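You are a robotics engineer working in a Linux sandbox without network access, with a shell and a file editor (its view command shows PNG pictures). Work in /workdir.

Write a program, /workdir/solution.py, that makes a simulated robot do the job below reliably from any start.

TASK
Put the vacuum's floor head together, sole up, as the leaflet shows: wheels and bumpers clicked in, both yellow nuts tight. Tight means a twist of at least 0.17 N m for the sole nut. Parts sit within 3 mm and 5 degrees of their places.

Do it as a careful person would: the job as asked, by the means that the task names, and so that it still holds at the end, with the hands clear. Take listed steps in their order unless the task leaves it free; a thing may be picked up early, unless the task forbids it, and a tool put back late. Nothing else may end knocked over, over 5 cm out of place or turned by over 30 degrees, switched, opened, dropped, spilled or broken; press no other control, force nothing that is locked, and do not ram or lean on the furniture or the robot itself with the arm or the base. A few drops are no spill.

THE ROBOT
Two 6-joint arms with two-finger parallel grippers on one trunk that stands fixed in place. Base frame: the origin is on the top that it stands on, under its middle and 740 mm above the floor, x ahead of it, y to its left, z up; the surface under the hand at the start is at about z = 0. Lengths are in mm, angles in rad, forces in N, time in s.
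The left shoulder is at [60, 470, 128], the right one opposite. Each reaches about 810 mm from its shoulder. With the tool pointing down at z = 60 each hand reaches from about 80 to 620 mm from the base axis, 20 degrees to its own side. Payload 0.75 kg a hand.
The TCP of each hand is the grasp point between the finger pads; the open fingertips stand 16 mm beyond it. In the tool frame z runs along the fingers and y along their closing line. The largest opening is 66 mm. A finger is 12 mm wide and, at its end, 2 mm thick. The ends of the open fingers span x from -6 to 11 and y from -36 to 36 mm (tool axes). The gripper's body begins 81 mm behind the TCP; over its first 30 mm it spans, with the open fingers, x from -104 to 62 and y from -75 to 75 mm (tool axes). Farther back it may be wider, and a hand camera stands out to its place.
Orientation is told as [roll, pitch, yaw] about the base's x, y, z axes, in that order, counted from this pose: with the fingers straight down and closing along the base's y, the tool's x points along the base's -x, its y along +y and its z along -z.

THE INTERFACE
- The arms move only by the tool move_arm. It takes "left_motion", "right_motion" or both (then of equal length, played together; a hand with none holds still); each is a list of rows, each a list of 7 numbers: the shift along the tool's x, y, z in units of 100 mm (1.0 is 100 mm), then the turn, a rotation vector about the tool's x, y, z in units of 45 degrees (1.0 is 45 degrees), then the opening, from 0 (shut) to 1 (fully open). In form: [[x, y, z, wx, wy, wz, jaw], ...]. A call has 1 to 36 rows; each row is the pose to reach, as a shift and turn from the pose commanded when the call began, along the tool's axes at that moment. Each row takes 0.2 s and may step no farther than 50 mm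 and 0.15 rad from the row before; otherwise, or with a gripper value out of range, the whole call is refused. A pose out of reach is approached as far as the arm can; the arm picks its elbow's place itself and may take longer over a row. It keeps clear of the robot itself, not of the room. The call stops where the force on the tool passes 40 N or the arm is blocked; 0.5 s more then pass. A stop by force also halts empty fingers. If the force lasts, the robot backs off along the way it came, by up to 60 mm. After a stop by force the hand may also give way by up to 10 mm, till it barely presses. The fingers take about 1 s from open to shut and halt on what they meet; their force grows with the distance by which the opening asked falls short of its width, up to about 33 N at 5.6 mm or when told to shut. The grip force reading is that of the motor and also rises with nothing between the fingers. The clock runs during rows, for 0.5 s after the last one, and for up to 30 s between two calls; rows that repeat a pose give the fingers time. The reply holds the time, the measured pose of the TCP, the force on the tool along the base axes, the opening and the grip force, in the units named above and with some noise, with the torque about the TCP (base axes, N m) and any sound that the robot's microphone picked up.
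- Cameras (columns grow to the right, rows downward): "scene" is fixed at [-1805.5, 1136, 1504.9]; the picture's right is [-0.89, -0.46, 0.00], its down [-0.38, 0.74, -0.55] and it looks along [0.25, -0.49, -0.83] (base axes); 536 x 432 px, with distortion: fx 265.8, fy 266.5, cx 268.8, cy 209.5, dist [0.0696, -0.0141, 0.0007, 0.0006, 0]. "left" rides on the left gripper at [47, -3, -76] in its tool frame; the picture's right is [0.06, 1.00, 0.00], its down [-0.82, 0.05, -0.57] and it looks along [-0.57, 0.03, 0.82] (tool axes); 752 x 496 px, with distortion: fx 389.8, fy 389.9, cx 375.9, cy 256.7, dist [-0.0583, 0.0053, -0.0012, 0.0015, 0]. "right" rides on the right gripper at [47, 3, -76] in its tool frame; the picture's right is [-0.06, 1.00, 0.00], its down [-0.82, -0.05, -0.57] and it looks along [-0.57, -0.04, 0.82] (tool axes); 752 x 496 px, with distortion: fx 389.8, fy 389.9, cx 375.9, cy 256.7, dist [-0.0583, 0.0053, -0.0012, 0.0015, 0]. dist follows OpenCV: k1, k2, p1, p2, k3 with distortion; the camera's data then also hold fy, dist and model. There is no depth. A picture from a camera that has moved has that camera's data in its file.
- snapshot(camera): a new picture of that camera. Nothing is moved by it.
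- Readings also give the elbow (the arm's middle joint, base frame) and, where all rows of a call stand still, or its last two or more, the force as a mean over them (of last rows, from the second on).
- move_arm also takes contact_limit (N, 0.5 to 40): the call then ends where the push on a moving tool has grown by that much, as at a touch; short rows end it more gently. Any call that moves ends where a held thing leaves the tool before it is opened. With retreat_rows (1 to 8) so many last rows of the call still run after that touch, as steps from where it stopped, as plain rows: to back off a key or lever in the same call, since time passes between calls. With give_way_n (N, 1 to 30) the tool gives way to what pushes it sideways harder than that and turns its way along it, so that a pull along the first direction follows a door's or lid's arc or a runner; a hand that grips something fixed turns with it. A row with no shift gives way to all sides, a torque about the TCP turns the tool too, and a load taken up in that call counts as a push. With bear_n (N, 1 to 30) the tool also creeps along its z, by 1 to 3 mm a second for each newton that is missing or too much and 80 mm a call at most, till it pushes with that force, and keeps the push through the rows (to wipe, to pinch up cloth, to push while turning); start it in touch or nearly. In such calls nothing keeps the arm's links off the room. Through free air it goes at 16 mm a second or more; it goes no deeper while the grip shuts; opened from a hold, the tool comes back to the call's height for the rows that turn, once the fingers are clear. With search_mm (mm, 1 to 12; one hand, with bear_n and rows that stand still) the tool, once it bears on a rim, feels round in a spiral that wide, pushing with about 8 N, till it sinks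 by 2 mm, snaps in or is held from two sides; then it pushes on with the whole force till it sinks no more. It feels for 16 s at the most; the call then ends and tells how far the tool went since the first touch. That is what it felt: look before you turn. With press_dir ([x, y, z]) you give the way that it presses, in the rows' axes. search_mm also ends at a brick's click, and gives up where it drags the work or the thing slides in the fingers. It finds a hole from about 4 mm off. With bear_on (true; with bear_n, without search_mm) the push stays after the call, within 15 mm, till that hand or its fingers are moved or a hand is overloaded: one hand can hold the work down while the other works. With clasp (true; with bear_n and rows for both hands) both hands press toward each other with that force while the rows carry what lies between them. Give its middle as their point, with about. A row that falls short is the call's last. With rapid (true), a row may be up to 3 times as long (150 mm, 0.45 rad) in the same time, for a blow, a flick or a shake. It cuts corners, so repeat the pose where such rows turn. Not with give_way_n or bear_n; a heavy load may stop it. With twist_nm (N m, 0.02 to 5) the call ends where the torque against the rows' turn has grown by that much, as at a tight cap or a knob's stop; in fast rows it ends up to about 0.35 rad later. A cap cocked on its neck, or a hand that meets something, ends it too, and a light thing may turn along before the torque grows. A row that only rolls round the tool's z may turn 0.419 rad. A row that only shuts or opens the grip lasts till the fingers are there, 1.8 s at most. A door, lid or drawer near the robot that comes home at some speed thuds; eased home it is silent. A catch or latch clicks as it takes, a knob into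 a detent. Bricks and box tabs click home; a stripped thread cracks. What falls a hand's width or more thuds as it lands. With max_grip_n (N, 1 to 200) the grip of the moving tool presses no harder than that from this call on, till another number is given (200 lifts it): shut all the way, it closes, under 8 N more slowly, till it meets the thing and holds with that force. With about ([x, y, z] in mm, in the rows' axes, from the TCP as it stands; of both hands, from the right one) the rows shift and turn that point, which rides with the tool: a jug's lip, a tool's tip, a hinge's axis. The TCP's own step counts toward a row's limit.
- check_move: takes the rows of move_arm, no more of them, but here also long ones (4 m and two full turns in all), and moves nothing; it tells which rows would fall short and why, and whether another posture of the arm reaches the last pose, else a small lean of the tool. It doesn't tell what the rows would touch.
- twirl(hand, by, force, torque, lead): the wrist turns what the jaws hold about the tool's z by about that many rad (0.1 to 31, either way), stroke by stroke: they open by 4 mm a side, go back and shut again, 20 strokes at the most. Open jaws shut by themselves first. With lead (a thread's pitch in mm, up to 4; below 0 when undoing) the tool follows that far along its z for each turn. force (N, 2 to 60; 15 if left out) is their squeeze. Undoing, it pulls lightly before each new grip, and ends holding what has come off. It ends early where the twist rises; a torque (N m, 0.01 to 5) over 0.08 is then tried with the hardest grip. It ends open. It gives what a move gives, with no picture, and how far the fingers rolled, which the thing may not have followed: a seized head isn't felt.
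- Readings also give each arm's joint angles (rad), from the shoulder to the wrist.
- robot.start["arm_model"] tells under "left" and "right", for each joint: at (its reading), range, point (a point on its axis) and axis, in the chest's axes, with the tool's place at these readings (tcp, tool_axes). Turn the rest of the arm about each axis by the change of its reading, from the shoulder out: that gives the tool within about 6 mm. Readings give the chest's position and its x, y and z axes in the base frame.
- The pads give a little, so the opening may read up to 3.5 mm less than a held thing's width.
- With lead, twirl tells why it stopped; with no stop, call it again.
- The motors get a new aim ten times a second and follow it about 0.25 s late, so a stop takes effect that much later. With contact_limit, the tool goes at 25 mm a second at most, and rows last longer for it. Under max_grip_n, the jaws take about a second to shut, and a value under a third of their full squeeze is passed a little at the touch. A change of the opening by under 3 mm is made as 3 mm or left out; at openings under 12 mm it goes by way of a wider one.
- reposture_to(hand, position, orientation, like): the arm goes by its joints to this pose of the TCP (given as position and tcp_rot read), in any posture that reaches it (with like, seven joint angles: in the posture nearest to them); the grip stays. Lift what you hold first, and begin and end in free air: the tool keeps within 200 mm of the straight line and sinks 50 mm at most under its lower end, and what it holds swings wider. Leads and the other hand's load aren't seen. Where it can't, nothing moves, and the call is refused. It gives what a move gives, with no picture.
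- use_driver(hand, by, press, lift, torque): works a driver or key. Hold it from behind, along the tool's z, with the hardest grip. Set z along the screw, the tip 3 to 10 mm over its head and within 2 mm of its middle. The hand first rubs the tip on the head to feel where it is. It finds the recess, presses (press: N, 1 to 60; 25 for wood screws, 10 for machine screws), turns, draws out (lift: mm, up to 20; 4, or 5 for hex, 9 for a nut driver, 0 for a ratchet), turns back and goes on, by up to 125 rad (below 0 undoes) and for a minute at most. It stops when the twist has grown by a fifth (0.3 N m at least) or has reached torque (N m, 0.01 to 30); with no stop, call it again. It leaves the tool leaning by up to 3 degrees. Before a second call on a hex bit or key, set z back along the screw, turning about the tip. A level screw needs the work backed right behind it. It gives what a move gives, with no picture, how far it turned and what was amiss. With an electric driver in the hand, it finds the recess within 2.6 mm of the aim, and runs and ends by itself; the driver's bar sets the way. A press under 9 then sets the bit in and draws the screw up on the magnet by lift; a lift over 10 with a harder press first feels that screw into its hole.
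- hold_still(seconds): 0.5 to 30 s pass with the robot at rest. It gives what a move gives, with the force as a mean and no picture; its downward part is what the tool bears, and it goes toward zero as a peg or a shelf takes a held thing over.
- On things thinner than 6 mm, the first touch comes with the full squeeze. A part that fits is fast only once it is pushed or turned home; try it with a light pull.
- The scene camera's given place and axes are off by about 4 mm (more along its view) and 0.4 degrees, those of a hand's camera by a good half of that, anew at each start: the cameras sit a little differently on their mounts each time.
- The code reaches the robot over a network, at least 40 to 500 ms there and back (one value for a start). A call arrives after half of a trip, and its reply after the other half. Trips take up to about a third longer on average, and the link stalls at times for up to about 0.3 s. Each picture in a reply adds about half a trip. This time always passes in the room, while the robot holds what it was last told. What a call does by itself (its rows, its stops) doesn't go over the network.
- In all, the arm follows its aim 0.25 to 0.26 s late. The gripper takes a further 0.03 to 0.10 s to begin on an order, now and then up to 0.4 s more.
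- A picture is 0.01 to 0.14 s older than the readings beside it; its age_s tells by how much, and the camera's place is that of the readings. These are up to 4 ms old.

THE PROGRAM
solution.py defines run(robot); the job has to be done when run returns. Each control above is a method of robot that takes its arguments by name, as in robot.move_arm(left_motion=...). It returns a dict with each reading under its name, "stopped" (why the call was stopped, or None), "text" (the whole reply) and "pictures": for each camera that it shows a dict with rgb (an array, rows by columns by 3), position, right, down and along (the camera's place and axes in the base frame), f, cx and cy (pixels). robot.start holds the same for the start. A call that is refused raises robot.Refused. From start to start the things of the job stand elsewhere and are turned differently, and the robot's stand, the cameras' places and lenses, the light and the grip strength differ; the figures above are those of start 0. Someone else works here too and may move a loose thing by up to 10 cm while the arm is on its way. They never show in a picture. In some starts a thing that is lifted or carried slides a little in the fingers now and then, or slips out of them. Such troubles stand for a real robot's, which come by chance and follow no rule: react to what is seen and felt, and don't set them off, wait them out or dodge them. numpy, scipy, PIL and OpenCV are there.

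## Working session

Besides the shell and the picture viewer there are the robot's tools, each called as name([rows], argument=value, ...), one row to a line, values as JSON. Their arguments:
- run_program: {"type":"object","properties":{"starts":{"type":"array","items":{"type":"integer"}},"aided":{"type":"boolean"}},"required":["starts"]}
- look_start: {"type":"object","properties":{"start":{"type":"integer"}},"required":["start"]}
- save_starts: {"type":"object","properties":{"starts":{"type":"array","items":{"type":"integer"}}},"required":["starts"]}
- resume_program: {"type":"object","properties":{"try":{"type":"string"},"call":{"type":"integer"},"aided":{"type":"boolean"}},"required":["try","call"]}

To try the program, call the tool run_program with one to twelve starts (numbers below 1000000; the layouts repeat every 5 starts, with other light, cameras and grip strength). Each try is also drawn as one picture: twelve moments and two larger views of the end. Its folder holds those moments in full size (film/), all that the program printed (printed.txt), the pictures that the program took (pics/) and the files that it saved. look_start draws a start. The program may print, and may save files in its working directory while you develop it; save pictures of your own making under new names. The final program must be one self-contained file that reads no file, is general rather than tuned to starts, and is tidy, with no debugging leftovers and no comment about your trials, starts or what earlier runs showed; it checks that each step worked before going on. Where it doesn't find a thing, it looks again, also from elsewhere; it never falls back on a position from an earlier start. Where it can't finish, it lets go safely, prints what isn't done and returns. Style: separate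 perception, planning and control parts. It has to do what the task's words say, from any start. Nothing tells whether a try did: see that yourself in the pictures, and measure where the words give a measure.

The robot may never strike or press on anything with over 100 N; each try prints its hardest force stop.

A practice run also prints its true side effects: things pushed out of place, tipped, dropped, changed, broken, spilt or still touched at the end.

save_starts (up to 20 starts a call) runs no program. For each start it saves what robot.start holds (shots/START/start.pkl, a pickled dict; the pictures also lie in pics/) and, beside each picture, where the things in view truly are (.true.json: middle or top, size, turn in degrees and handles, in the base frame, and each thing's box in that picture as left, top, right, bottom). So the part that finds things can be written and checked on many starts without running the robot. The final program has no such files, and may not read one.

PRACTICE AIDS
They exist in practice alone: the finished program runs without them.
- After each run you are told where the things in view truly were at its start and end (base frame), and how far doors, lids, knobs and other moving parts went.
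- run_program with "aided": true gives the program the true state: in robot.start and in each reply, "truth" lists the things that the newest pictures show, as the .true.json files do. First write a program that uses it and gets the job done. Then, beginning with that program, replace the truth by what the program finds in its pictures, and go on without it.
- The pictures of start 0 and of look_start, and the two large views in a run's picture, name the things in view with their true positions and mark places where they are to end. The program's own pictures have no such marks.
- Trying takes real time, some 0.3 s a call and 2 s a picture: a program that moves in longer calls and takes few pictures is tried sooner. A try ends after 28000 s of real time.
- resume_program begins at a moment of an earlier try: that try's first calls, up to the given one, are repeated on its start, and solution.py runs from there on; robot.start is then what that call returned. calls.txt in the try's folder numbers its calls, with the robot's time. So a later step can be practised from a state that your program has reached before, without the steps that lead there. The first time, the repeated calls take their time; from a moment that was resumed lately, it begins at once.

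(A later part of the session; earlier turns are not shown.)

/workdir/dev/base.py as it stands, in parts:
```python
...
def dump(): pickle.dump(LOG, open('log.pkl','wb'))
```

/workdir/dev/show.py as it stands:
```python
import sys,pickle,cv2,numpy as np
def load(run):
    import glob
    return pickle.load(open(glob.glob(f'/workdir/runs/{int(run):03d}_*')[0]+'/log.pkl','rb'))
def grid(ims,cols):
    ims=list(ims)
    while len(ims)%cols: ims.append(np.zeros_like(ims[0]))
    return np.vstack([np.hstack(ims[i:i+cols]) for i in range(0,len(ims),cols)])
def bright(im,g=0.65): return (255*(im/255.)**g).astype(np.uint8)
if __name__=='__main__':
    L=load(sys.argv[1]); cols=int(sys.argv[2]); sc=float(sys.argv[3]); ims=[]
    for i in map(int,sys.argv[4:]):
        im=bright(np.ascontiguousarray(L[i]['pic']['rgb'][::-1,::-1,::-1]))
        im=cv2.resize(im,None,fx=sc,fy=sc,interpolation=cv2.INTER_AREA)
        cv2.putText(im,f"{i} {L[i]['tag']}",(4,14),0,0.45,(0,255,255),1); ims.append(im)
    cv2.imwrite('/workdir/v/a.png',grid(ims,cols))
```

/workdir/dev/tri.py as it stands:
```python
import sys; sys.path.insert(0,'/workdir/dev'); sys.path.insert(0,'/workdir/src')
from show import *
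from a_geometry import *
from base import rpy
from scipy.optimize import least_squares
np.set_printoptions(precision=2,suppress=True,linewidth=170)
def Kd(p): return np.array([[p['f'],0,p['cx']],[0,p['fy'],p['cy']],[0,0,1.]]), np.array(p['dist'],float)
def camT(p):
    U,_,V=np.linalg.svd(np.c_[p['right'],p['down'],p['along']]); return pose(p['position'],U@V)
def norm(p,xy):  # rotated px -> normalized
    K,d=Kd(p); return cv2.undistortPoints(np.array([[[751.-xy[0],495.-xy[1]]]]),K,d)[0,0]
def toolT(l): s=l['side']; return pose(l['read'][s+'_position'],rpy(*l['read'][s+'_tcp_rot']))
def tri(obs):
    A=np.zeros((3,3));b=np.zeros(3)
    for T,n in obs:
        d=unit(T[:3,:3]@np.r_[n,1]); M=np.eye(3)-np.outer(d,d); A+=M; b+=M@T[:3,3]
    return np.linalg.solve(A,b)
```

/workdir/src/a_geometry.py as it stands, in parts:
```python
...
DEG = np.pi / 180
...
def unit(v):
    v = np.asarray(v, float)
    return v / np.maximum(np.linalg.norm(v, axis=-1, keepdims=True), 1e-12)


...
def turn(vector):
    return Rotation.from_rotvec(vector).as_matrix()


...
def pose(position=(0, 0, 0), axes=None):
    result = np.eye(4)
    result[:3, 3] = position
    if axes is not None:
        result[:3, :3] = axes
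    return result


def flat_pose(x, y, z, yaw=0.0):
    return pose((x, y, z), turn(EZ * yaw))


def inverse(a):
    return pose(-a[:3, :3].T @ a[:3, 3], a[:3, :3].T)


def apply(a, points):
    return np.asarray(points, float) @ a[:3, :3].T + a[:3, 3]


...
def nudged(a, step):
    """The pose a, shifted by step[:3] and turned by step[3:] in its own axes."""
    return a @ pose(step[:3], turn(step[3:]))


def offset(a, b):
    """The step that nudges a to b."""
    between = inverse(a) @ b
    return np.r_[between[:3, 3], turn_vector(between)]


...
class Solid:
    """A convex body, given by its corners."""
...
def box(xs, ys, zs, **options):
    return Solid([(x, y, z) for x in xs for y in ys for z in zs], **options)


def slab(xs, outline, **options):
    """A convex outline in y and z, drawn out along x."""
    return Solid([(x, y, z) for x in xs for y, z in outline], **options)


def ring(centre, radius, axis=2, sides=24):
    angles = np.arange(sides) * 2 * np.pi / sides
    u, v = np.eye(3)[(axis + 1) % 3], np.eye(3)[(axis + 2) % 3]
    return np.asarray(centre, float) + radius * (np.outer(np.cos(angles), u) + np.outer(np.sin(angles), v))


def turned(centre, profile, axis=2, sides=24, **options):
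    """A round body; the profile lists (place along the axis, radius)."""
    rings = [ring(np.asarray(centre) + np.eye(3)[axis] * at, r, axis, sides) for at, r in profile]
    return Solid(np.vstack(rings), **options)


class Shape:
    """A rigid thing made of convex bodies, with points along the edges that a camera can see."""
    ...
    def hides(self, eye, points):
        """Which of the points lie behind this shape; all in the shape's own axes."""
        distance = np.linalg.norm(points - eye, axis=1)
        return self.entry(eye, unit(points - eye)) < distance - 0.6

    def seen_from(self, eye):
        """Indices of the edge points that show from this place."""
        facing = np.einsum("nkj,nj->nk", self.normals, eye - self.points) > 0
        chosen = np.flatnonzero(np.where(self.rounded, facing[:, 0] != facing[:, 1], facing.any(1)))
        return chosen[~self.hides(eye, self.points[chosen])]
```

```bash
cd /workdir; cat > src/c_picture.py <<'EOF'
# ======================================================================================
# Perception: pictures, and the fitting of known shapes to their edges
# ======================================================================================

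class Picture:
    """One picture of a hand camera. Poses here are told in the camera's axes."""

    def __init__(self, data):
        self.rgb = np.ascontiguousarray(data["rgb"], np.float32)
        self.focal = np.array([data["f"], data.get("fy", data["f"])], float)
        self.centre = np.array([data["cx"], data["cy"]], float)
        self.distortion = np.array(data.get("dist", np.zeros(5)), float)
        self.size = np.array(self.rgb.shape[1::-1])
        self.screens = []
        smooth = cv2.GaussianBlur(self.rgb, (0, 0), 0.8)
        self.slopes = [cv2.Sobel(smooth, cv2.CV_32F, 1 - k, k) / 8 for k in (0, 1)]
        self.colours = cv2.GaussianBlur(self.rgb, (0, 0), 1.3)
        grain = np.median(np.linalg.norm(self.slopes[0][::3, ::3], axis=2))
        self.faint = 0.4 + 1.5 * grain + 0.025 * cv2.GaussianBlur(self.rgb.mean(2), (0, 0), 3)
        self._edge_maps = None

    def project(self, points):
        x, y = (points[..., :2] / np.maximum(points[..., 2:], 1.0)).clip(-1.6, 1.6).T
        k1, k2, p1, p2, k3 = self.distortion
        r2 = x * x + y * y
        gain = 1 + r2 * (k1 + r2 * (k2 + r2 * k3))
        bent = [x * gain + 2 * p1 * x * y + p2 * (r2 + 2 * x * x), y * gain + p1 * (r2 + 2 * y * y) + 2 * p2 * x * y]
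        return np.array(bent).T * self.focal + self.centre

    def rays(self, pixels):
        flat = (np.asarray(pixels, float).reshape(-1, 1, 2) - self.centre) / self.focal
        flat = cv2.undistortPoints(flat, np.eye(3), self.distortion)[:, 0]
        return unit(np.c_[flat, np.ones(len(flat))])

    def shows(self, points, screens=()):
        """Which points lie within the frame and behind neither the fingers nor the given shapes."""
        pixels = self.project(points)
        shown = (points[:, 2] > 20) & ((pixels > 3) & (pixels < self.size - 4)).all(1)
        for shape, place in [*self.screens, *screens]:
            if shown.any():
                back = inverse(place)
                shown[shown] = ~shape.hides(back[:3, 3], apply(back, points[shown]))
        return shown

    @staticmethod
    def sample(image, pixels):
        pixels = pixels.astype(np.float32)
        return cv2.remap(image, pixels[..., 0], pixels[..., 1], cv2.INTER_LINEAR)

    def edge_maps(self):
        """For eight directions: how clearly an edge of that direction passes near each pixel."""
        if self._edge_maps is None:
            gx, gy = self.slopes
            xx, xy, yy = (gx * gx).sum(2), (gx * gy).sum(2), (gy * gy).sum(2)
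            direction = 0.5 * np.arctan2(2 * xy, xx - yy)
            clarity = (xx + yy) / (xx + yy + 4 * self.faint ** 2)
            maps = [clarity * np.cos(direction - k * np.pi / 8) ** 12 for k in range(8)]
            maps = [cv2.GaussianBlur(cv2.dilate(m.astype(np.float32), np.ones((3, 3))), (0, 0), 1.2) for m in maps]
            self._edge_maps = np.array([m - 0.7 * cv2.blur(m, (21, 21)) for m in maps])
        return self._edge_maps

    def edges_near(self, pixels, normals, reach, keep=4):
        """Distances along the normals to the clearest edges, and their clarity from 0 to 1."""
        steps = np.arange(-reach - 1, reach + 2)
        tangents = normals[:, ::-1] * (1, -1)
        line = pixels[:, None] + steps[None, :, None] * normals[:, None]
        gx, gy = (sum(self.sample(slope, line + side * tangents[:, None]) for side in (-1.5, 0, 1.5)) / 3
                  for slope in self.slopes)
        across = np.linalg.norm(gx * normals[:, :1, None] + gy * normals[:, 1:, None], axis=2)
        along = np.linalg.norm(gx * tangents[:, :1, None] + gy * tangents[:, 1:, None], axis=2)[:, 1:-1]
        before, peak, after = across[:, :-2], across[:, 1:-1], across[:, 2:]
        faint = self.sample(self.faint.astype(np.float32), line[:, 1:-1]) + 1e-3
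        clarity = peak ** 2 / (peak ** 2 + faint ** 2) * (0.5 + 0.5 * peak / (peak + 4 * faint))
        clarity *= (peak > before) & (peak >= after) & (along < 0.6 * peak) & (peak > 0.5 * faint)
        where = steps[1:-1] + (0.5 * (after - before) / np.maximum(2 * peak - before - after, 1e-6)).clip(-0.5, 0.5)
        best = np.argsort(-clarity, axis=1)[:, :keep]
        return np.take_along_axis(where, best, 1), np.take_along_axis(clarity, best, 1)


class Outline:
    """The edge points that a shape at some pose would show in a picture."""

    def __init__(self, picture, shape, place, screens=()):
        self.picture = picture
        chosen = shape.seen_from(inverse(place)[:3, 3])
        self.chosen = chosen[picture.shows(apply(place, shape.points[chosen]), screens)]
        self.points, self.tangents = shape.points[self.chosen], shape.tangents[self.chosen]
        self.lengths = shape.lengths[self.chosen]
        self.pixels, self.normals, self.weights = self.drawn(place)

    def drawn(self, place):
        pixels = self.picture.project(apply(place, self.points))
        run = (self.picture.project(apply(place, self.points + 0.1 * self.tangents)) - pixels) * 10
        weights = np.minimum(np.linalg.norm(run, axis=1) * self.lengths / 5, 1.5)
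        return pixels, unit(run)[:, ::-1] * (1, -1), weights

    def shifts(self, place):
        """How far each point has moved across its edge at another pose, in pixels."""
        return ((self.picture.project(apply(place, self.points)) - self.pixels) * self.normals).sum(1)

    def rates(self, place):
        here = self.shifts(place)
        return np.array([(self.shifts(nudged(place, step)) - here) / 1e-4 for step in 1e-4 * np.eye(6)]).T


class Fit:
    """A shape's pose fitted to a picture, starting from a guess with a covariance."""

    def __init__(self, picture, shape, guess, spread, start, screens=(), widths=(3.0, 1.5, 0.8)):
        self.place, self.match, self.amount = start, 0.0, 0.0
        self.information, self.pull = np.zeros((6, 6)), np.zeros(6)
        belief = np.linalg.inv(spread)
        for width in widths:
            outline = Outline(picture, shape, self.place, screens)
            if outline.weights.sum() < 6:
                self.match = 0.0
                break
            where, clarity = picture.edges_near(outline.pixels, outline.normals, int(3 * width) + 1)
            rates = outline.rates(self.place)
            for _ in range(8):
                gaps = where - outline.shifts(self.place)[:, None]
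                likeness = clarity * np.exp(-0.5 * (gaps / width) ** 2)
                shares = clarity * likeness / (likeness.sum(1, keepdims=True) + 0.15)
                shares *= outline.weights[:, None] / (1.2 + 0.4 * width) ** 2
                self.information = rates.T @ (rates * shares.sum(1, keepdims=True))
                pull = rates.T @ (shares * gaps).sum(1)
                step = np.linalg.solve(self.information + belief, pull + belief @ offset(self.place, guess))
                self.place = nudged(self.place, step)
                self.pull = pull - self.information @ step
            self.amount = outline.weights.sum()
            self.match = outline.weights @ (clarity * np.exp(-0.5 * (gaps / 1.2) ** 2)).max(1) / self.amount
        away = offset(guess, self.place)
        self.surprise = away @ belief @ away
        self.merit = self.match * self.amount / (self.amount + 10) - 0.003 * self.surprise


def likely_poses(picture, shape, guess, spread, screens, count):
    """Scans the poses that the covariance allows; gives the few whose outline meets most edges."""
    outline = Outline(picture, shape, guess, screens)
    if len(outline.points) < 8:
        return []
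    random = np.random.default_rng(0)
    some = random.permutation(len(outline.points))[:260]
    middle = outline.points.mean(0)
    tries = [guess] + [nudged(guess, step) for step in random.multivariate_normal(np.zeros(6), spread, 60)]
    moves = np.array([outline.drawn(place)[0][some] for place in tries]) - outline.pixels[some]
    reach = int(np.clip(3.2 * moves.mean(1).std(0).max(), 6, 70))
    warp = (moves - moves.mean(1, keepdims=True)).std()
    maps = np.pad(picture.edge_maps(), ((0, 0), (reach, reach), (reach, reach)))
    windows = np.lib.stride_tricks.sliding_window_view(maps, (2 * reach + 1,) * 2, axis=(1, 2))[..., ::2, ::2]
    found = []
    for place, move in zip(tries[:int(np.clip(4 * warp ** 2, 1, 61))], moves):
        pixels, normals, weights = (values[some] for values in outline.drawn(place))
        columns, rows = (pixels - move.mean(0)).round().astype(int).clip(0, picture.size - 1).T
        directions = (np.arctan2(normals[:, 1], normals[:, 0]) * 8 / np.pi).round().astype(int) % 8
        scores = np.tensordot(weights.astype(np.float32), windows[directions, rows, columns], 1) / weights.sum()
        peaks = np.argwhere(scores == cv2.dilate(scores, np.ones((5, 5))))
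        for row, column in sorted(peaks, key=lambda at: -scores[tuple(at)])[:3]:
            centre = apply(place, middle)
            goal = picture.project(centre) - move.mean(0) + (2 * column - reach, 2 * row - reach)
            swing = pose(axes=turn(np.cross(unit(centre), picture.rays(goal)[0])))
            found.append((scores[row, column], pose(apply(swing, centre) - centre) @ place))
    chosen = []
    for _, place in sorted(found, key=lambda item: -item[0]):
        pixels = outline.drawn(place)[0]
        if len(chosen) < count and all(np.abs(pixels - other).mean() > 2.5 for _, other in chosen):
            chosen.append((place, pixels))
    return [place for place, _ in chosen]


def fit_shape(picture, shape, guess, spread, screens=(), count=3):
    starts = [guess] + likely_poses(picture, shape, guess, spread, screens, count)
    best = max((Fit(picture, shape, guess, spread, start, screens) for start in starts), key=lambda fit: fit.merit)
    again = Fit(picture, shape, guess, spread, best.place, screens, widths=(2.5, 1.5, 1.0, 0.8))
    return again if again.merit > best.merit - 0.005 else best


EOF
cat > dev/mfit.py <<'EOF'
from tri import *
exec(open('/workdir/src/c_picture.py').read())
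def finger(s,m=0.9):
    y=lambda v:s*v
    blade=Solid([(x,y(v),z) for x,v,z in [(-0.5-m,-m,15+m),(11+m,-m,15+m),(11+m,2+m,15+m),(-0.5-m,2+m,15+m),(-14-m,0,-62),(-14-m,40,-62),(10,6,-45),(21+m,7,-39),(21+m,14,-39),(24,40,-62)]])
    root=Solid([(x,y(v),z) for v in (10,60) for x,z in [(8,-44),(19,-38),(23,-43),(27,-52),(25,-62),(-15,-62)]])
    return Shape([blade,root])
FING=[finger(1),finger(-1)]
def mkpic(l):
    P=Picture(l['pic']); M=inverse(camT(l['pic']))@toolT(l); g=l['read'][l['side']+'_finger_gap']
    P.screens=[(FING[0],M@pose((0,g/2,0))),(FING[1],M@pose((0,-g/2,0)))]
    P.cam=camT(l['pic']); return P
def draw(P,items,scale=1,crop=None,size=None):
    im=bright(P.rgb[...,::-1].astype(np.uint8))
    os=[Outline(P,s,T) for s,T in items]
    if crop is not None:
        c=np.median(os[0].pixels,0) if crop is True else P.project(apply(items[0][1],np.array(crop,float)))
        A=np.array([[-scale,0,size[0]/2+scale*c[0]],[0,-scale,size[1]/2+scale*c[1]]])
    else:
        size=(int(752*scale),int(496*scale)); A=np.array([[-scale,0,751*scale],[0,-scale,495*scale]],float)
    im=cv2.warpAffine(im,A,size,flags=cv2.INTER_CUBIC)
    for o in os:
        for q in o.pixels@A[:,:2].T+A[:,2]: cv2.circle(im,(int(q[0]*16),int(q[1]*16)),8 if scale<2 else 14,(0,255,0),-1,cv2.LINE_AA,4)
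    return im
def bundle(make,par,free,views,iters=(3,2,1.5,1,0.8),verbose=True,sig=2.0):
    """views: list of [Picture, place, guess, spread]"""
    par=dict(par)
    for width in iters:
        sh=Shape(*make(**par))
        def allc(p):
            s,h=make(**p); return [x.corners for x in s]+[ring(c,r,sides=16) for c,r,n in h]
        C=allc(par); s,h=make(**par)
        segs=[(k,e[0],e[1]) for k,x in enumerate(s) if x.outlined for e,_ in x.edges]+[(len(s)+k,i,(i-1)%16) for k in range(len(h)) for i in range(16)]
        ends=lambda C:(np.array([C[k][i] for k,i,j in segs]),np.array([C[k][j] for k,i,j in segs]))
        A,B=ends(C); own=[];ts=[]
        for p,tg in zip(sh.points,sh.tangents):
            t=(((p-A)*(B-A)).sum(1)/((B-A)**2).sum(1)).clip(0,1); d=np.linalg.norm(A+t[:,None]*(B-A)-p,axis=1)+1-abs(unit(B-A)@tg); k=d.argmin(); own.append(k); ts.append(t[k])
        ts=np.array(ts)[:,None]; dP=[]
        for f in free:
            a,b=ends(allc({**par,f:par[f]+0.01})); dP.append(((a-A)[own]*(1-ts)+(b-B)[own]*ts)/0.01)
        n=len(free); dat=[]
        for P,T,g,S in views:
            o=Outline(P,sh,T); w,c=P.edges_near(o.pixels,o.normals,int(3*width)+1)
            Jp=np.array([((P.project(apply(T,o.points+0.01*d[o.chosen]))-o.pixels)*o.normals).sum(1)/0.01 for d in dP]).T.reshape(len(w),n)
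            dat.append((o,w,c,np.c_[Jp,o.rates(T)]))
        x=np.zeros(n+6*len(views))
        for it in range(12):
            H=np.zeros((len(x),)*2); b=np.zeros(len(x)); H[:n,:n]=np.eye(n)/sig**2; b[:n]=-x[:n]/sig**2; ms=[]
            for v,((P,T,g,S),(o,w,c,J)) in enumerate(zip(views,dat)):
                ix=np.r_[:n,n+6*v:n+6*v+6]; gaps=w-(J@x[ix])[:,None]
                lk=c*np.exp(-.5*(gaps/width)**2); sw=c*lk/(lk.sum(1,keepdims=True)+.15)*o.weights[:,None]/2
                H[np.ix_(ix,ix)]+=J.T@(J*sw.sum(1,keepdims=True)); b[ix]+=J.T@(sw*gaps).sum(1)
                Si=np.linalg.inv(S); H[np.ix_(ix[n:],ix[n:])]+=Si; b[ix[n:]]+=Si@(offset(T,g)-x[ix[n:]])
                ms.append(o.weights@(c*np.exp(-.5*(gaps/1.2)**2)).max(1)/o.weights.sum())
            x+=np.linalg.solve(H,b)
        for k,f in enumerate(free): par[f]+=x[k]
        for v in range(len(views)): views[v][1]=nudged(views[v][1],x[n+6*v:n+6*v+6])
    sd=np.sqrt(np.diag(np.linalg.inv(H)))
    if verbose: print(', '.join(f'{f}={par[f]:.2f}({sd[k]:.2f})' for k,f in enumerate(free))); print('match',np.array(ms))
    return par
def camspread(T,t=6,r=3):
    # uncertainty of camera pose (about a point 90mm ahead) -> object's axes
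    J=np.array([offset(T,pose((0,0,90))@nudged(np.eye(4),e*1e-4)@pose((0,0,-90))@T)/1e-4 for e in np.eye(6)]).T
    return J@np.diag([t**2]*3+[(r*DEG)**2]*3)@J.T
def shell(t=4,wo=29,wi=26,H=30,L=130,e=114,rear=86,l0=82,l1=130,lf=44,lt=4,p0=91,p1=121,py=37.5,ph=19,pr=3,pc=2,sx=53,sy=65,br=10,bh=17,sh=35,sr=3,sc=2,
          k0=99,k1=102,kw=13,kh=9,f0=95,f1=100,f2=120,f3=125,fy=65,fw=13,fs=3.5,fb=22,fh=32,fc=2.5,fd=3,nr=16,nz=20,ne=115,He=30):
    S=[box((-L,L),(-wo,rear),(0,t)),box((-L,L),(-wo,-wi),(t,H)),box((-L,L),(wi,wo),(t,H)),turned((0,0,nz),[(wo,nr),(ne,nr)],1)]
    for s in (1,-1):
        S+=[box((s*e,s*L),(-wi,wi),(t,H)),box((s*l0,s*l1),(-lf,-wo),(0,lt)),box((s*k0,s*k1),(-wi,wi),(t,kh))]
        S+=[box((s*k1,s*e),(q*kw,q*wi),(t,kh)) for q in (1,-1)]
        S+=[turned((s*p,-py,0),[(lt,pr),(ph-1.5,pr),(ph,pc)],sides=16) for p in (p0,p1)]
        S+=[turned((s*sx,sy,0),[(t,br),(bh,br)]),turned((s*sx,sy,0),[(bh,sr),(sh-1.5,sr),(sh,sc)],sides=16)]
        for xs in ((s*f0,s*f1),(s*f2,s*f3)):
            S+=[box(xs,(fy-fs,fy+fs),(t,fb))]
            S+=[slab(xs,[(fy+q*y,z) for y,z in [(fs,t),(fw,t),(fw,fh),(fs+fc,fh),(fs,fh-fd)]]) for q in (1,-1)]
    return S,[]
import inspect
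def defaults(f): return {k:float(v.default) for k,v in inspect.signature(f).parameters.items()}
EOF
cat > /tmp/t1.py <<'EOF'
import sys,time; sys.path.insert(0,'/workdir/dev')
from mfit import *
L=load(5); L4=load(4)
t=time.time(); sh=Shape(*shell()); print(time.time()-t,len(sh.points))
S=flat_pose(126.5,-6.2,0,-88*DEG)
ls=[L[i] for i in list(range(11))+list(range(21,26))]+[L4[i] for i in (3,4,5,12,13)]
views=[];ims=[]
for l in ls:
    t=time.time();P=mkpic(l); g=inverse(P.cam)@S; sp=camspread(g,8,3.5); f=fit_shape(P,sh,g,sp,count=6); P._edge_maps=None
    print(l['side'],round(f.match,2),int(f.amount),round(f.surprise,1),offset(P.cam,S@inverse(f.place))*[1,1,1,57.3,57.3,57.3],round(time.time()-t,1))
    views.append([P,f.place,g,sp]); ims.append(draw(P,[(sh,f.place)],0.5))
pickle.dump([v[1:] for v in views],open('/tmp/shellviews.pkl','wb'))
cv2.imwrite('/workdir/v/a.png',grid(ims[:20],4))
EOF
python3 /tmp/t1.py
```

```text
0.4747178554534912 5726
right 0.47 880 3.7 [-3.36 -4.06  9.28 -4.7  -0.31 -1.47] 0.6
right 0.44 834 4.4 [-4.31 -4.28 11.43 -4.76  0.1  -1.3 ] 0.6
right 0.48 606 4.3 [-3.07 -7.11  8.14 -5.79 -0.75 -1.83] 0.6
right 0.38 938 2.4 [-7.54  0.84  4.79 -1.8  -0.61 -2.43] 0.7
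right 0.42 1118 2.8 [-0.13 -0.47  3.8   0.43 -3.42 -3.73] 0.7
right 0.46 931 2.1 [-8.18  2.58  4.15  1.42 -0.59 -2.02] 0.7
right 0.32 855 4.0 [-3.21 16.49 -5.16  4.73  0.28 -2.18] 0.7
right 0.45 893 1.4 [-4.72 -1.39  4.5   2.33  1.53 -0.31] 0.6
right 0.43 1045 2.4 [-7.51  2.1   3.74 -0.64 -1.24 -2.49] 0.7
right 0.37 611 1.2 [ 4.92 -1.57  5.83 -1.64  0.15 -0.31] 0.6
right 0.44 627 1.3 [ 0.2  -0.44  5.22 -2.08  1.77  0.11] 0.6
left 0.4 910 3.3 [-7.   -7.79  6.5  -4.46  2.49 -2.07] 0.6
left 0.38 824 3.6 [-5.72 -8.12  8.   -4.54  1.84 -2.26] 0.6
left 0.38 951 2.9 [-5.8  -4.83  8.64 -1.2   4.19 -0.45] 0.7
left 0.42 907 1.6 [-4.94  1.2   4.43  0.76  3.7  -0.87] 0.6
left 0.36 646 1.8 [-6.02 -2.72  4.06 -0.34  0.55 -3.47] 0.6
right 0.49 1038 3.3 [-7.32 -2.9   9.12 -3.47 -0.1  -0.31] 0.7
right 0.42 1032 3.1 [-5.18 -8.37  3.81 -5.53  0.25 -0.61] 0.7
right 0.41 980 2.1 [-11.11   2.6    1.84   0.81   0.01  -1.01] 0.8
left 0.4 1078 2.1 [-6.67 -2.16  4.71  0.04  4.48 -0.79] 0.8
left 0.36 1109 3.0 [-4.41  6.77  3.94  4.54  2.24 -2.91] 0.6
```

View /workdir/v/a.png

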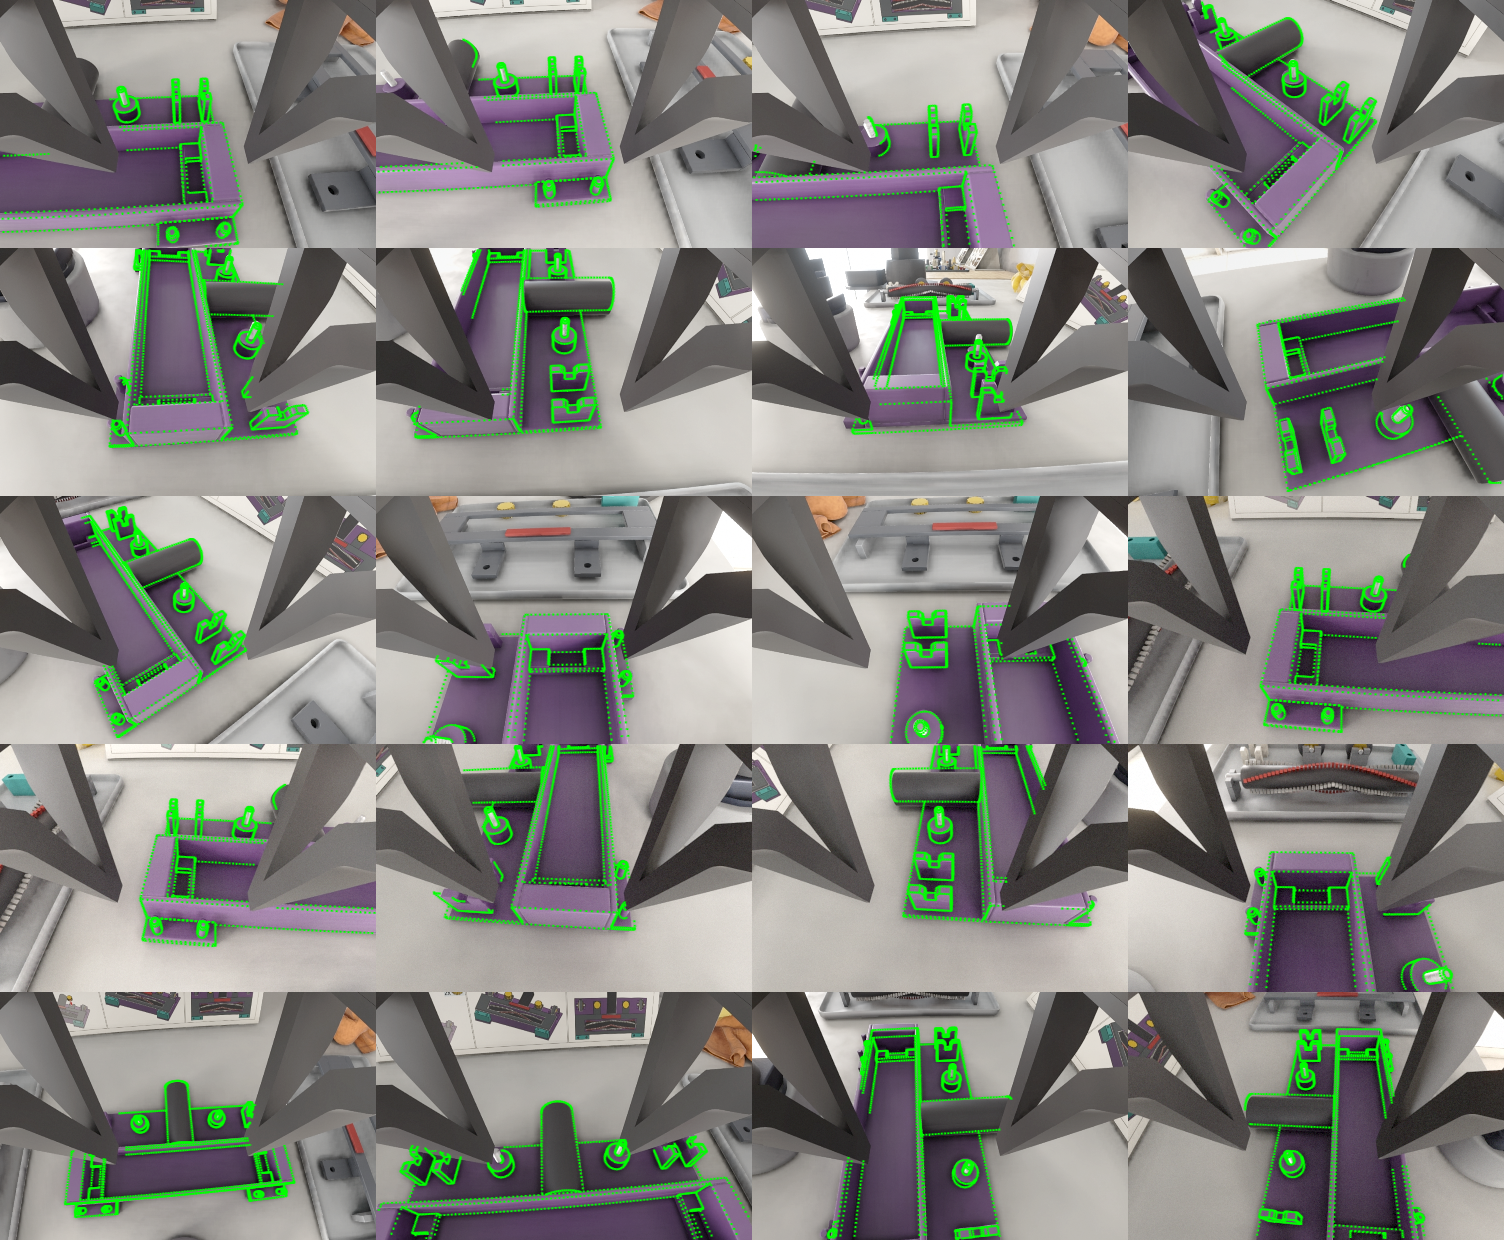

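```bash
cd /workdir; cat > /tmp/t2.py <<'EOF'
import sys,time; sys.path.insert(0,'/workdir/dev')
from mfit import *
L=load(5); L4=load(4)
ls=[L[i] for i in list(range(11))+list(range(21,26))]+[L4[i] for i in (3,4,5,12,13)]
views=[[mkpic(l)]+v for l,v in zip(ls,pickle.load(open('/tmp/shellviews.pkl','rb')))]
par=defaults(shell)
par=bundle(shell,par,[k for k in par if k not in('L','He')],views,iters=(4,3,3,2,2,1.5,1.5,1,0.8))
sh=Shape(*shell(**par))
pickle.dump(([v[1:] for v in views],par),open('/tmp/shellviews2.pkl','wb'))
ims=[draw(views[i][0],[(sh,views[i][1])],3,c,(500,450)) for i,c in [(0,(110,0,10)),(1,(106,-38,10)),(5,(110,65,25)),(9,(105,0,10)),(2,(110,65,25)),(5,(53,65,25))]]
cv2.imwrite('/workdir/v/a.png',grid(ims,3))
EOF
time python3 /tmp/t2.py
```

```text
t=3.84(0.12), wo=30.08(0.02), wi=26.31(0.02), H=33.25(0.12), e=114.26(0.04), rear=86.71(0.06), l0=80.82(0.11), l1=130.59(0.06), lf=43.84(0.05), lt=6.96(0.15), p0=90.42(0.07), p1=120.74(0.07), py=38.15(0.04), ph=25.78(0.16), pr=3.04(0.03), pc=1.99(0.05), sx=52.30(0.04), sy=65.38(0.04), br=10.09(0.03), bh=19.42(0.13), sh=35.94(0.16), sr=2.99(0.03), sc=2.08(0.07), k0=97.77(0.04), k1=100.88(0.05), kw=12.67(0.05), kh=10.61(0.13), f0=94.04(0.05), f1=100.00(0.05), f2=119.19(0.05), f3=125.00(0.05), fy=65.41(0.04), fw=13.01(0.03), fs=3.52(0.04), fb=21.27(0.16), fh=30.77(0.13), fc=1.89(0.08), fd=3.02(0.14), nr=17.28(0.03), nz=16.68(0.13), ne=115.44(0.10)
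match [0.59 0.56 0.62 0.57 0.56 0.56 0.57 0.56 0.61 0.54 0.54 0.5  0.48 0.54 0.56 0.53 0.58 0.57 0.59 0.56 0.51]
real	0m24.529s
user	0m30.076s
sys	0m0.550s
```

View /workdir/v/a.png

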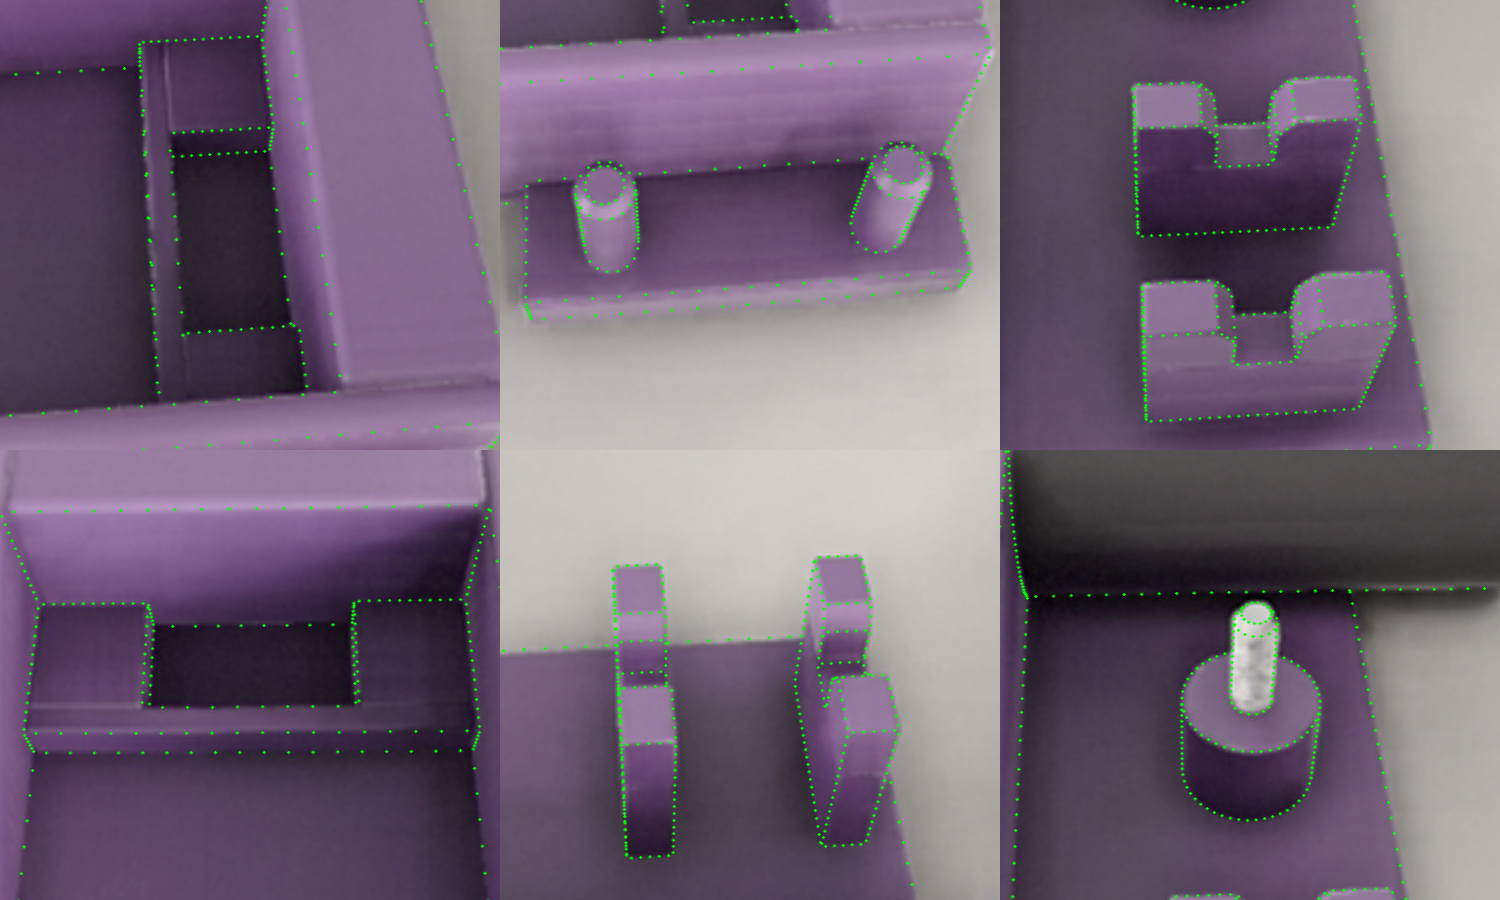

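```bash
cd /workdir; cat >> dev/mfit.py <<'EOF'
def block(a=6,b=12,h=29,s=5,sb=14,c=2,d=3,fc=1.2,fh=2):
    S=[Solid([(x*(a-k),y*(b-k),z) for x in(1,-1) for y in(1,-1) for k,z in((fc,0),(0,fh),(0,sb))])]
    S+=[slab((-a,a),[(q*y,z) for y,z in [(s,sb),(b,sb),(b,h),(s+c,h),(s,h-d)]]) for q in(1,-1)]
    return S,[]
def wheel(R=18,w=7.5,c=2,rc=16,hr=10,hw=8.5,ar=3,al=16):
    return [turned((0,0,0),[(-w,rc),(-w+c,R),(w-c,R),(w,rc)],0,32),turned((0,0,0),[(-hw,hr),(hw,hr)],0),turned((0,0,0),[(-al,ar),(al,ar)],0,16)],[]
def roll(r=11,l=96,ar=4,al=112):
    return [turned((0,0,0),[(-l,r),(l,r)],0),turned((0,0,0),[(-al,ar),(al,ar)],0,16)],[]
def bumper(a=24,b=7,h=24,p=15,r=3.4):
    return [box((-a,a),(-b,b),(0,h))],[((s*p,0,h),r,EZ) for s in(1,-1)]
def nut(r=12,h=14):
    return [turned((0,0,0),[(0,r),(h,r)])],[]
def plate(L=130,wo=30,wf=30,t=5,y0=19,y1=15,wx=98,ra=30,r0=17,r1=28,rh=8,tx=52,tw=12,ty=77,tb=-14,tt=-10,lg0=31,lg1=35,lt=0,hy=65,hr=3.6):
    S=[box((-L,L),(-wf,-y0),(0,t)),box((-L,L),(y1,wo),(0,t)),box((-ra,ra),(r0,r1),(t,rh))]
    for s in(1,-1):
        S+=[box((s*wx,s*L),(-y0,y1),(0,t)),box((s*tx-tw,s*tx+tw),(lg0,ty),(tb,tt)),box((s*tx-tw,s*tx+tw),(lg0,lg1),(tt,lt))]
    return S,[((s*tx,hy,tt),hr,EZ) for s in(1,-1)]
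EOF
cat > /tmp/t3.py <<'EOF'
import sys,time; sys.path.insert(0,'/workdir/dev')
from mfit import *
L=load(5); L4=load(4)
ls=[L[i] for i in list(range(11))+list(range(21,26))]+[L4[i] for i in (3,4,5,12,13)]
vs,par=pickle.load(open('/tmp/shellviews2.pkl','rb'))
views=[[mkpic(l)]+v for l,v in zip(ls,vs)]
par={k:v/1.0055 for k,v in par.items()}; par.update(sx=52,p0=90,p1=120,sy=65,fy=65,lf=45.2,lt=7.5)
for v in views: v[1][:3,3]/=1.0055
par=bundle(shell,par,[k for k in par if k not in('He','sx','p0','p1','sy','fy')],views,iters=(1.5,1.5,1,0.8))
pickle.dump(([v[1:] for v in views],par),open('/tmp/shellviews3.pkl','wb'))
ims=[]
def do(make,obs,fixed,show,sc=3):
    par=defaults(make); sh=Shape(*make()); views=[]
    for l,S in obs:
        P=mkpic(l); g=inverse(P.cam)@S; sp=camspread(g,8,3.5); f=fit_shape(P,sh,g,sp,count=8); P._edge_maps=None
        views.append([P,f.place,g,sp])
    print(make.__name__)
    par=bundle(make,par,[k for k in par if k not in fixed],views,iters=(4,3,3,2,2,1.5,1.5,1,0.8))
    sh=Shape(*make(**par))
    for i,c in show: ims.append(draw(views[i][0],[(sh,views[i][1])],sc,c,(375,330)))
B1=flat_pose(41,329,4,-92*DEG);B2=flat_pose(43,284,4,-82*DEG)
do(block,[(L[i],B) for i in(33,34,35,36) for B in(B1,B2) if not (i==36 and B is B1)],['b'],[(3,True),(5,True),(6,True)])
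W=flat_pose(181,320,26,-87*DEG)
do(wheel,[(L[i],W) for i in(29,30,31,32)],['R'],[(0,True),(1,True),(2,True)],2.4)
do(bumper,[(L[19],flat_pose(64,-339,4,0)),(L[30],flat_pose(247,318,4,-87*DEG)),(L[27],flat_pose(247,318,4,-87*DEG)),(L4[10],flat_pose(247,318,4,-87*DEG))],['p'],[(0,True)],2)
do(nut,[(L[i],flat_pose(224,-339,4,0)) for i in(16,17,18)],['h'],[(2,True)])
do(roll,[(L[i],flat_pose(141,234,26,3*DEG)) for i in(26,27,28,37,36)]+[(L4[i],flat_pose(141,234,26,3*DEG)) for i in(10,11)],['al'],[(1,(100,0,0))],2)
PL=flat_pose(164,-252-23.5,22,0)
do(plate,[(L[i],PL) for i in(11,12,13,14,15,19,20)]+[(L4[i],PL) for i in(6,7)],['tx','hy','tb'],[(0,(52,30,0)),(3,(52,30,0)),(2,(30,25,0))],1.3)
cv2.imwrite('/workdir/v/a.png',grid(ims,4))
EOF
time python3 /tmp/t3.py
```

```text
t=3.78(0.12), wo=29.89(0.02), wi=26.15(0.02), H=33.05(0.12), L=129.24(0.04), e=113.61(0.04), rear=86.20(0.05), l0=80.36(0.10), l1=129.82(0.07), lf=43.56(0.05), lt=6.93(0.15), py=37.91(0.04), ph=25.67(0.15), pr=3.02(0.03), pc=1.98(0.05), br=10.03(0.03), bh=19.27(0.13), sh=35.70(0.16), sr=2.97(0.03), sc=2.07(0.07), k0=97.22(0.04), k1=100.28(0.05), kw=12.59(0.05), kh=10.53(0.12), f0=93.49(0.05), f1=99.43(0.05), f2=118.50(0.05), f3=124.27(0.05), fw=12.93(0.03), fs=3.50(0.04), fb=21.12(0.15), fh=30.56(0.12), fc=1.87(0.08), fd=2.99(0.14), nr=17.18(0.03), nz=16.55(0.13), ne=114.76(0.09)
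match [0.58 0.56 0.62 0.57 0.56 0.56 0.57 0.56 0.61 0.53 0.54 0.5  0.49 0.54 0.56 0.52 0.58 0.57 0.59 0.56 0.51]
block
a=5.99(0.06), h=32.98(0.91), s=4.57(0.07), sb=17.49(0.90), c=2.20(0.10), d=4.13(0.20), fc=2.69(0.67), fh=4.14(0.99)
match [0.5  0.55 0.59 0.57 0.59 0.6  0.6 ]
wheel
w=7.40(1.41), c=0.05(1.41), rc=16.38(2.00), hr=17.03(0.30), hw=7.34(0.09), ar=2.22(0.09), al=16.42(0.20)
match [0.35 0.58 0.39 0.54]
bumper
a=23.98(0.18), b=6.93(0.08), h=24.02(0.48), r=3.49(0.08)
match [0.76 0.69 0.68 0.64]
nut
r=12.82(0.35)
match [0.4  0.42 0.49]
roll
r=11.42(0.16), l=94.66(0.27), ar=4.00(0.10)
match [0.35 0.46 0.61 0.45 0.43 0.47 0.45]
plate
L=130.26(0.20), wo=35.16(0.12), wf=30.08(0.18), t=0.06(0.06), y0=19.11(0.16), y1=18.93(0.13), wx=95.99(0.13), ra=35.59(0.12), r0=18.93(0.14), r1=32.69(0.12), rh=0.03(0.12), tw=12.87(0.04), ty=77.79(0.12), tt=-14.00(0.09), lg0=35.94(0.12), lg1=36.06(0.13), lt=-2.50(0.16), hr=3.67(0.07)
match [0.42 0.6  0.59 0.44 0.58 0.51 0.7  0.55 0.57]
real	0m30.708s
user	0m37.574s
sys	0m1.264s
```

View /workdir/v/a.png

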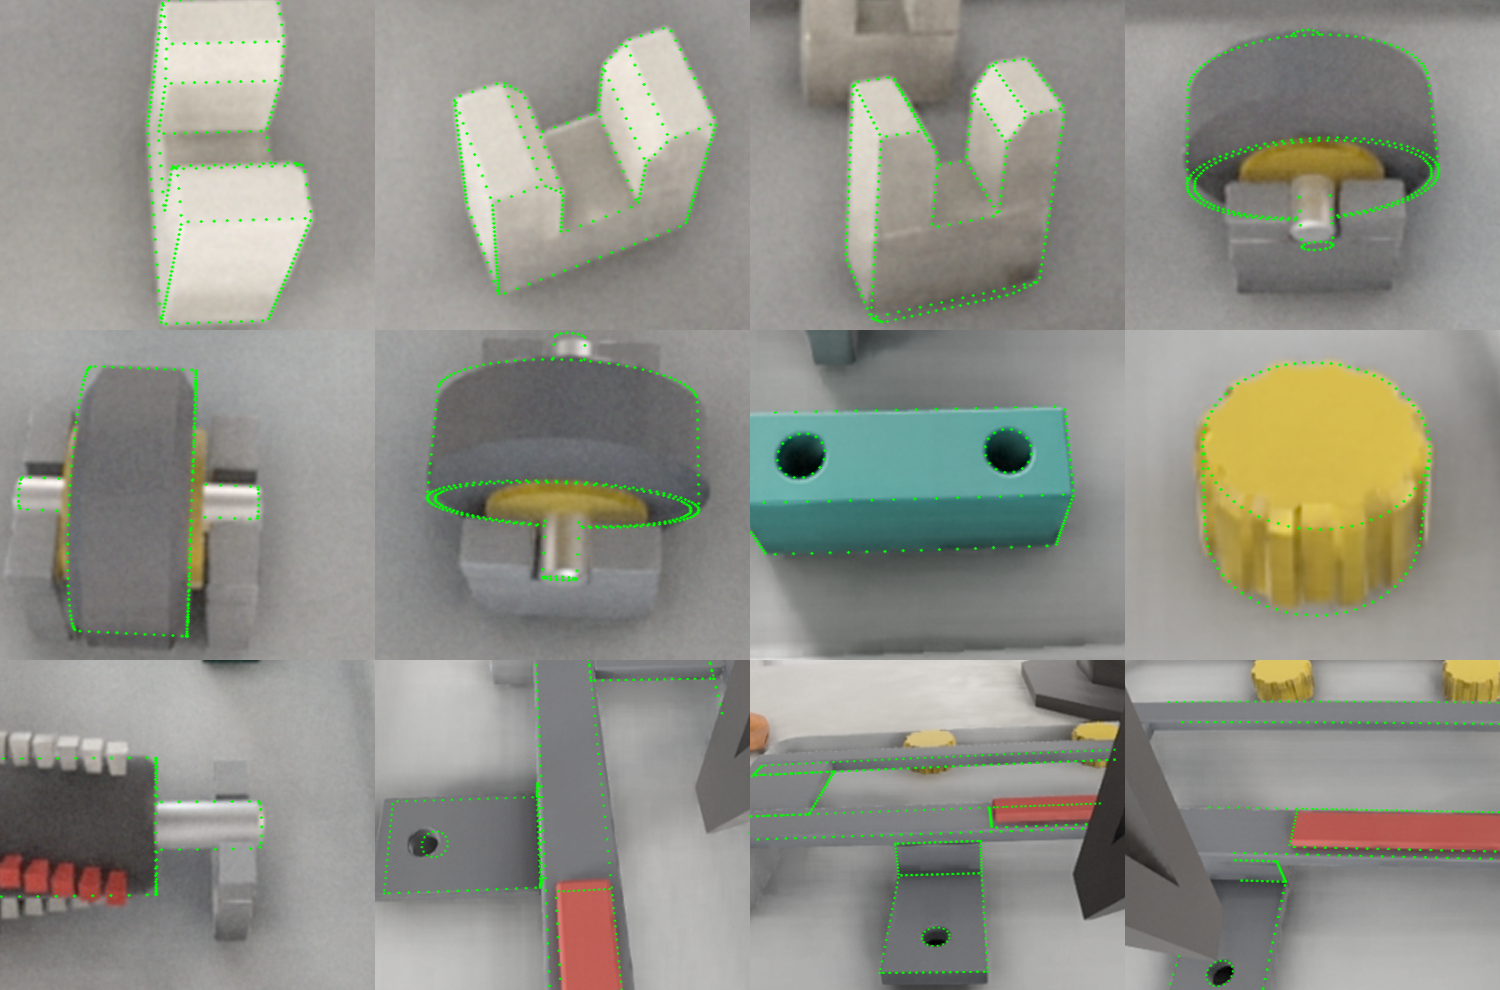

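```bash
cd /workdir; cat > /tmp/t3.py <<'EOF'
import sys,time; sys.path.insert(0,'/workdir/dev')
from mfit import *
L=load(5); L4=load(4)
ims=[]
def do(make,obs,fixed,late,show,sc=3,**init):
    par={**defaults(make),**init}; sh=Shape(*make(**par)); views=[]
    for l,S in obs:
        P=mkpic(l); g=inverse(P.cam)@S; sp=camspread(g,8,3.5); f=fit_shape(P,sh,g,sp,count=8); P._edge_maps=None
        views.append([P,f.place,g,sp])
    print(make.__name__)
    par=bundle(make,par,[k for k in par if k not in fixed+late],views,iters=(2,2,1.5,1.5,1),sig=.5,verbose=False)
    par=bundle(make,par,[k for k in par if k not in fixed],views,iters=(1,1,0.8),sig=.5)
    sh=Shape(*make(**par))
    for i,c in show: ims.append(draw(views[i][0],[(sh,views[i][1])],sc,c,(375,330)))
B1=flat_pose(41,329,4,-92*DEG);B2=flat_pose(43,284,4,-82*DEG)
do(block,[(L[i],B) for i in(33,34,35,36) for B in(B1,B2) if not (i==36 and B is B1)],['b','h','fc','fh'],[],[(4,True),(6,True)],s=4.5,d=4,fc=0.05,fh=0.3)
W=flat_pose(181,320,26,-87*DEG)
do(wheel,[(L[i],W) for i in(29,30,31,32)],['R','al','ar'],['c','rc','hw'],[(0,True),(1,True),(2,True)],2.4,w=7,hw=9,hr=11,rc=15)
PL=flat_pose(164,-252-23.5,22,0)
do(plate,[(L[i],PL) for i in(11,12,13,14,15,19,20)]+[(L4[i],PL) for i in(6,7)],['tx','hy','tb'],['t','rh','tt','lg0','lg1','lt'],[(0,(52,30,0)),(3,(52,30,0)),(2,(40,25,0))],1.3,wo=35,wf=30,y0=19,y1=19,wx=96,ra=35,r0=21,r1=31,tw=13,t=4.5)
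cv2.imwrite('/workdir/v/a.png',grid(ims,4))
EOF
time python3 /tmp/t3.py
```

```text
block
a=5.95(0.06), s=4.52(0.07), sb=13.88(0.23), c=2.27(0.10), d=4.51(0.19)
match [0.6  0.53 0.6  0.58 0.59 0.6  0.56]
wheel
w=7.11(0.08), c=2.00(0.09), rc=14.63(0.24), hr=10.33(0.18), hw=8.66(0.09)
match [0.36 0.53 0.41 0.39]
plate
L=129.90(0.18), wo=35.26(0.10), wf=29.79(0.15), t=4.87(0.07), y0=19.67(0.14), y1=19.21(0.11), wx=96.32(0.13), ra=34.74(0.10), r0=21.93(0.11), r1=32.90(0.10), rh=7.64(0.11), tw=12.89(0.04), ty=76.76(0.11), tt=-9.51(0.11), lg0=31.21(0.33), lg1=35.20(0.15), lt=0.50(0.50), hr=3.62(0.07)
match [0.59 0.59 0.54 0.47 0.55 0.62 0.7  0.57 0.56]
real	0m11.860s
user	0m15.012s
sys	0m0.415s
```

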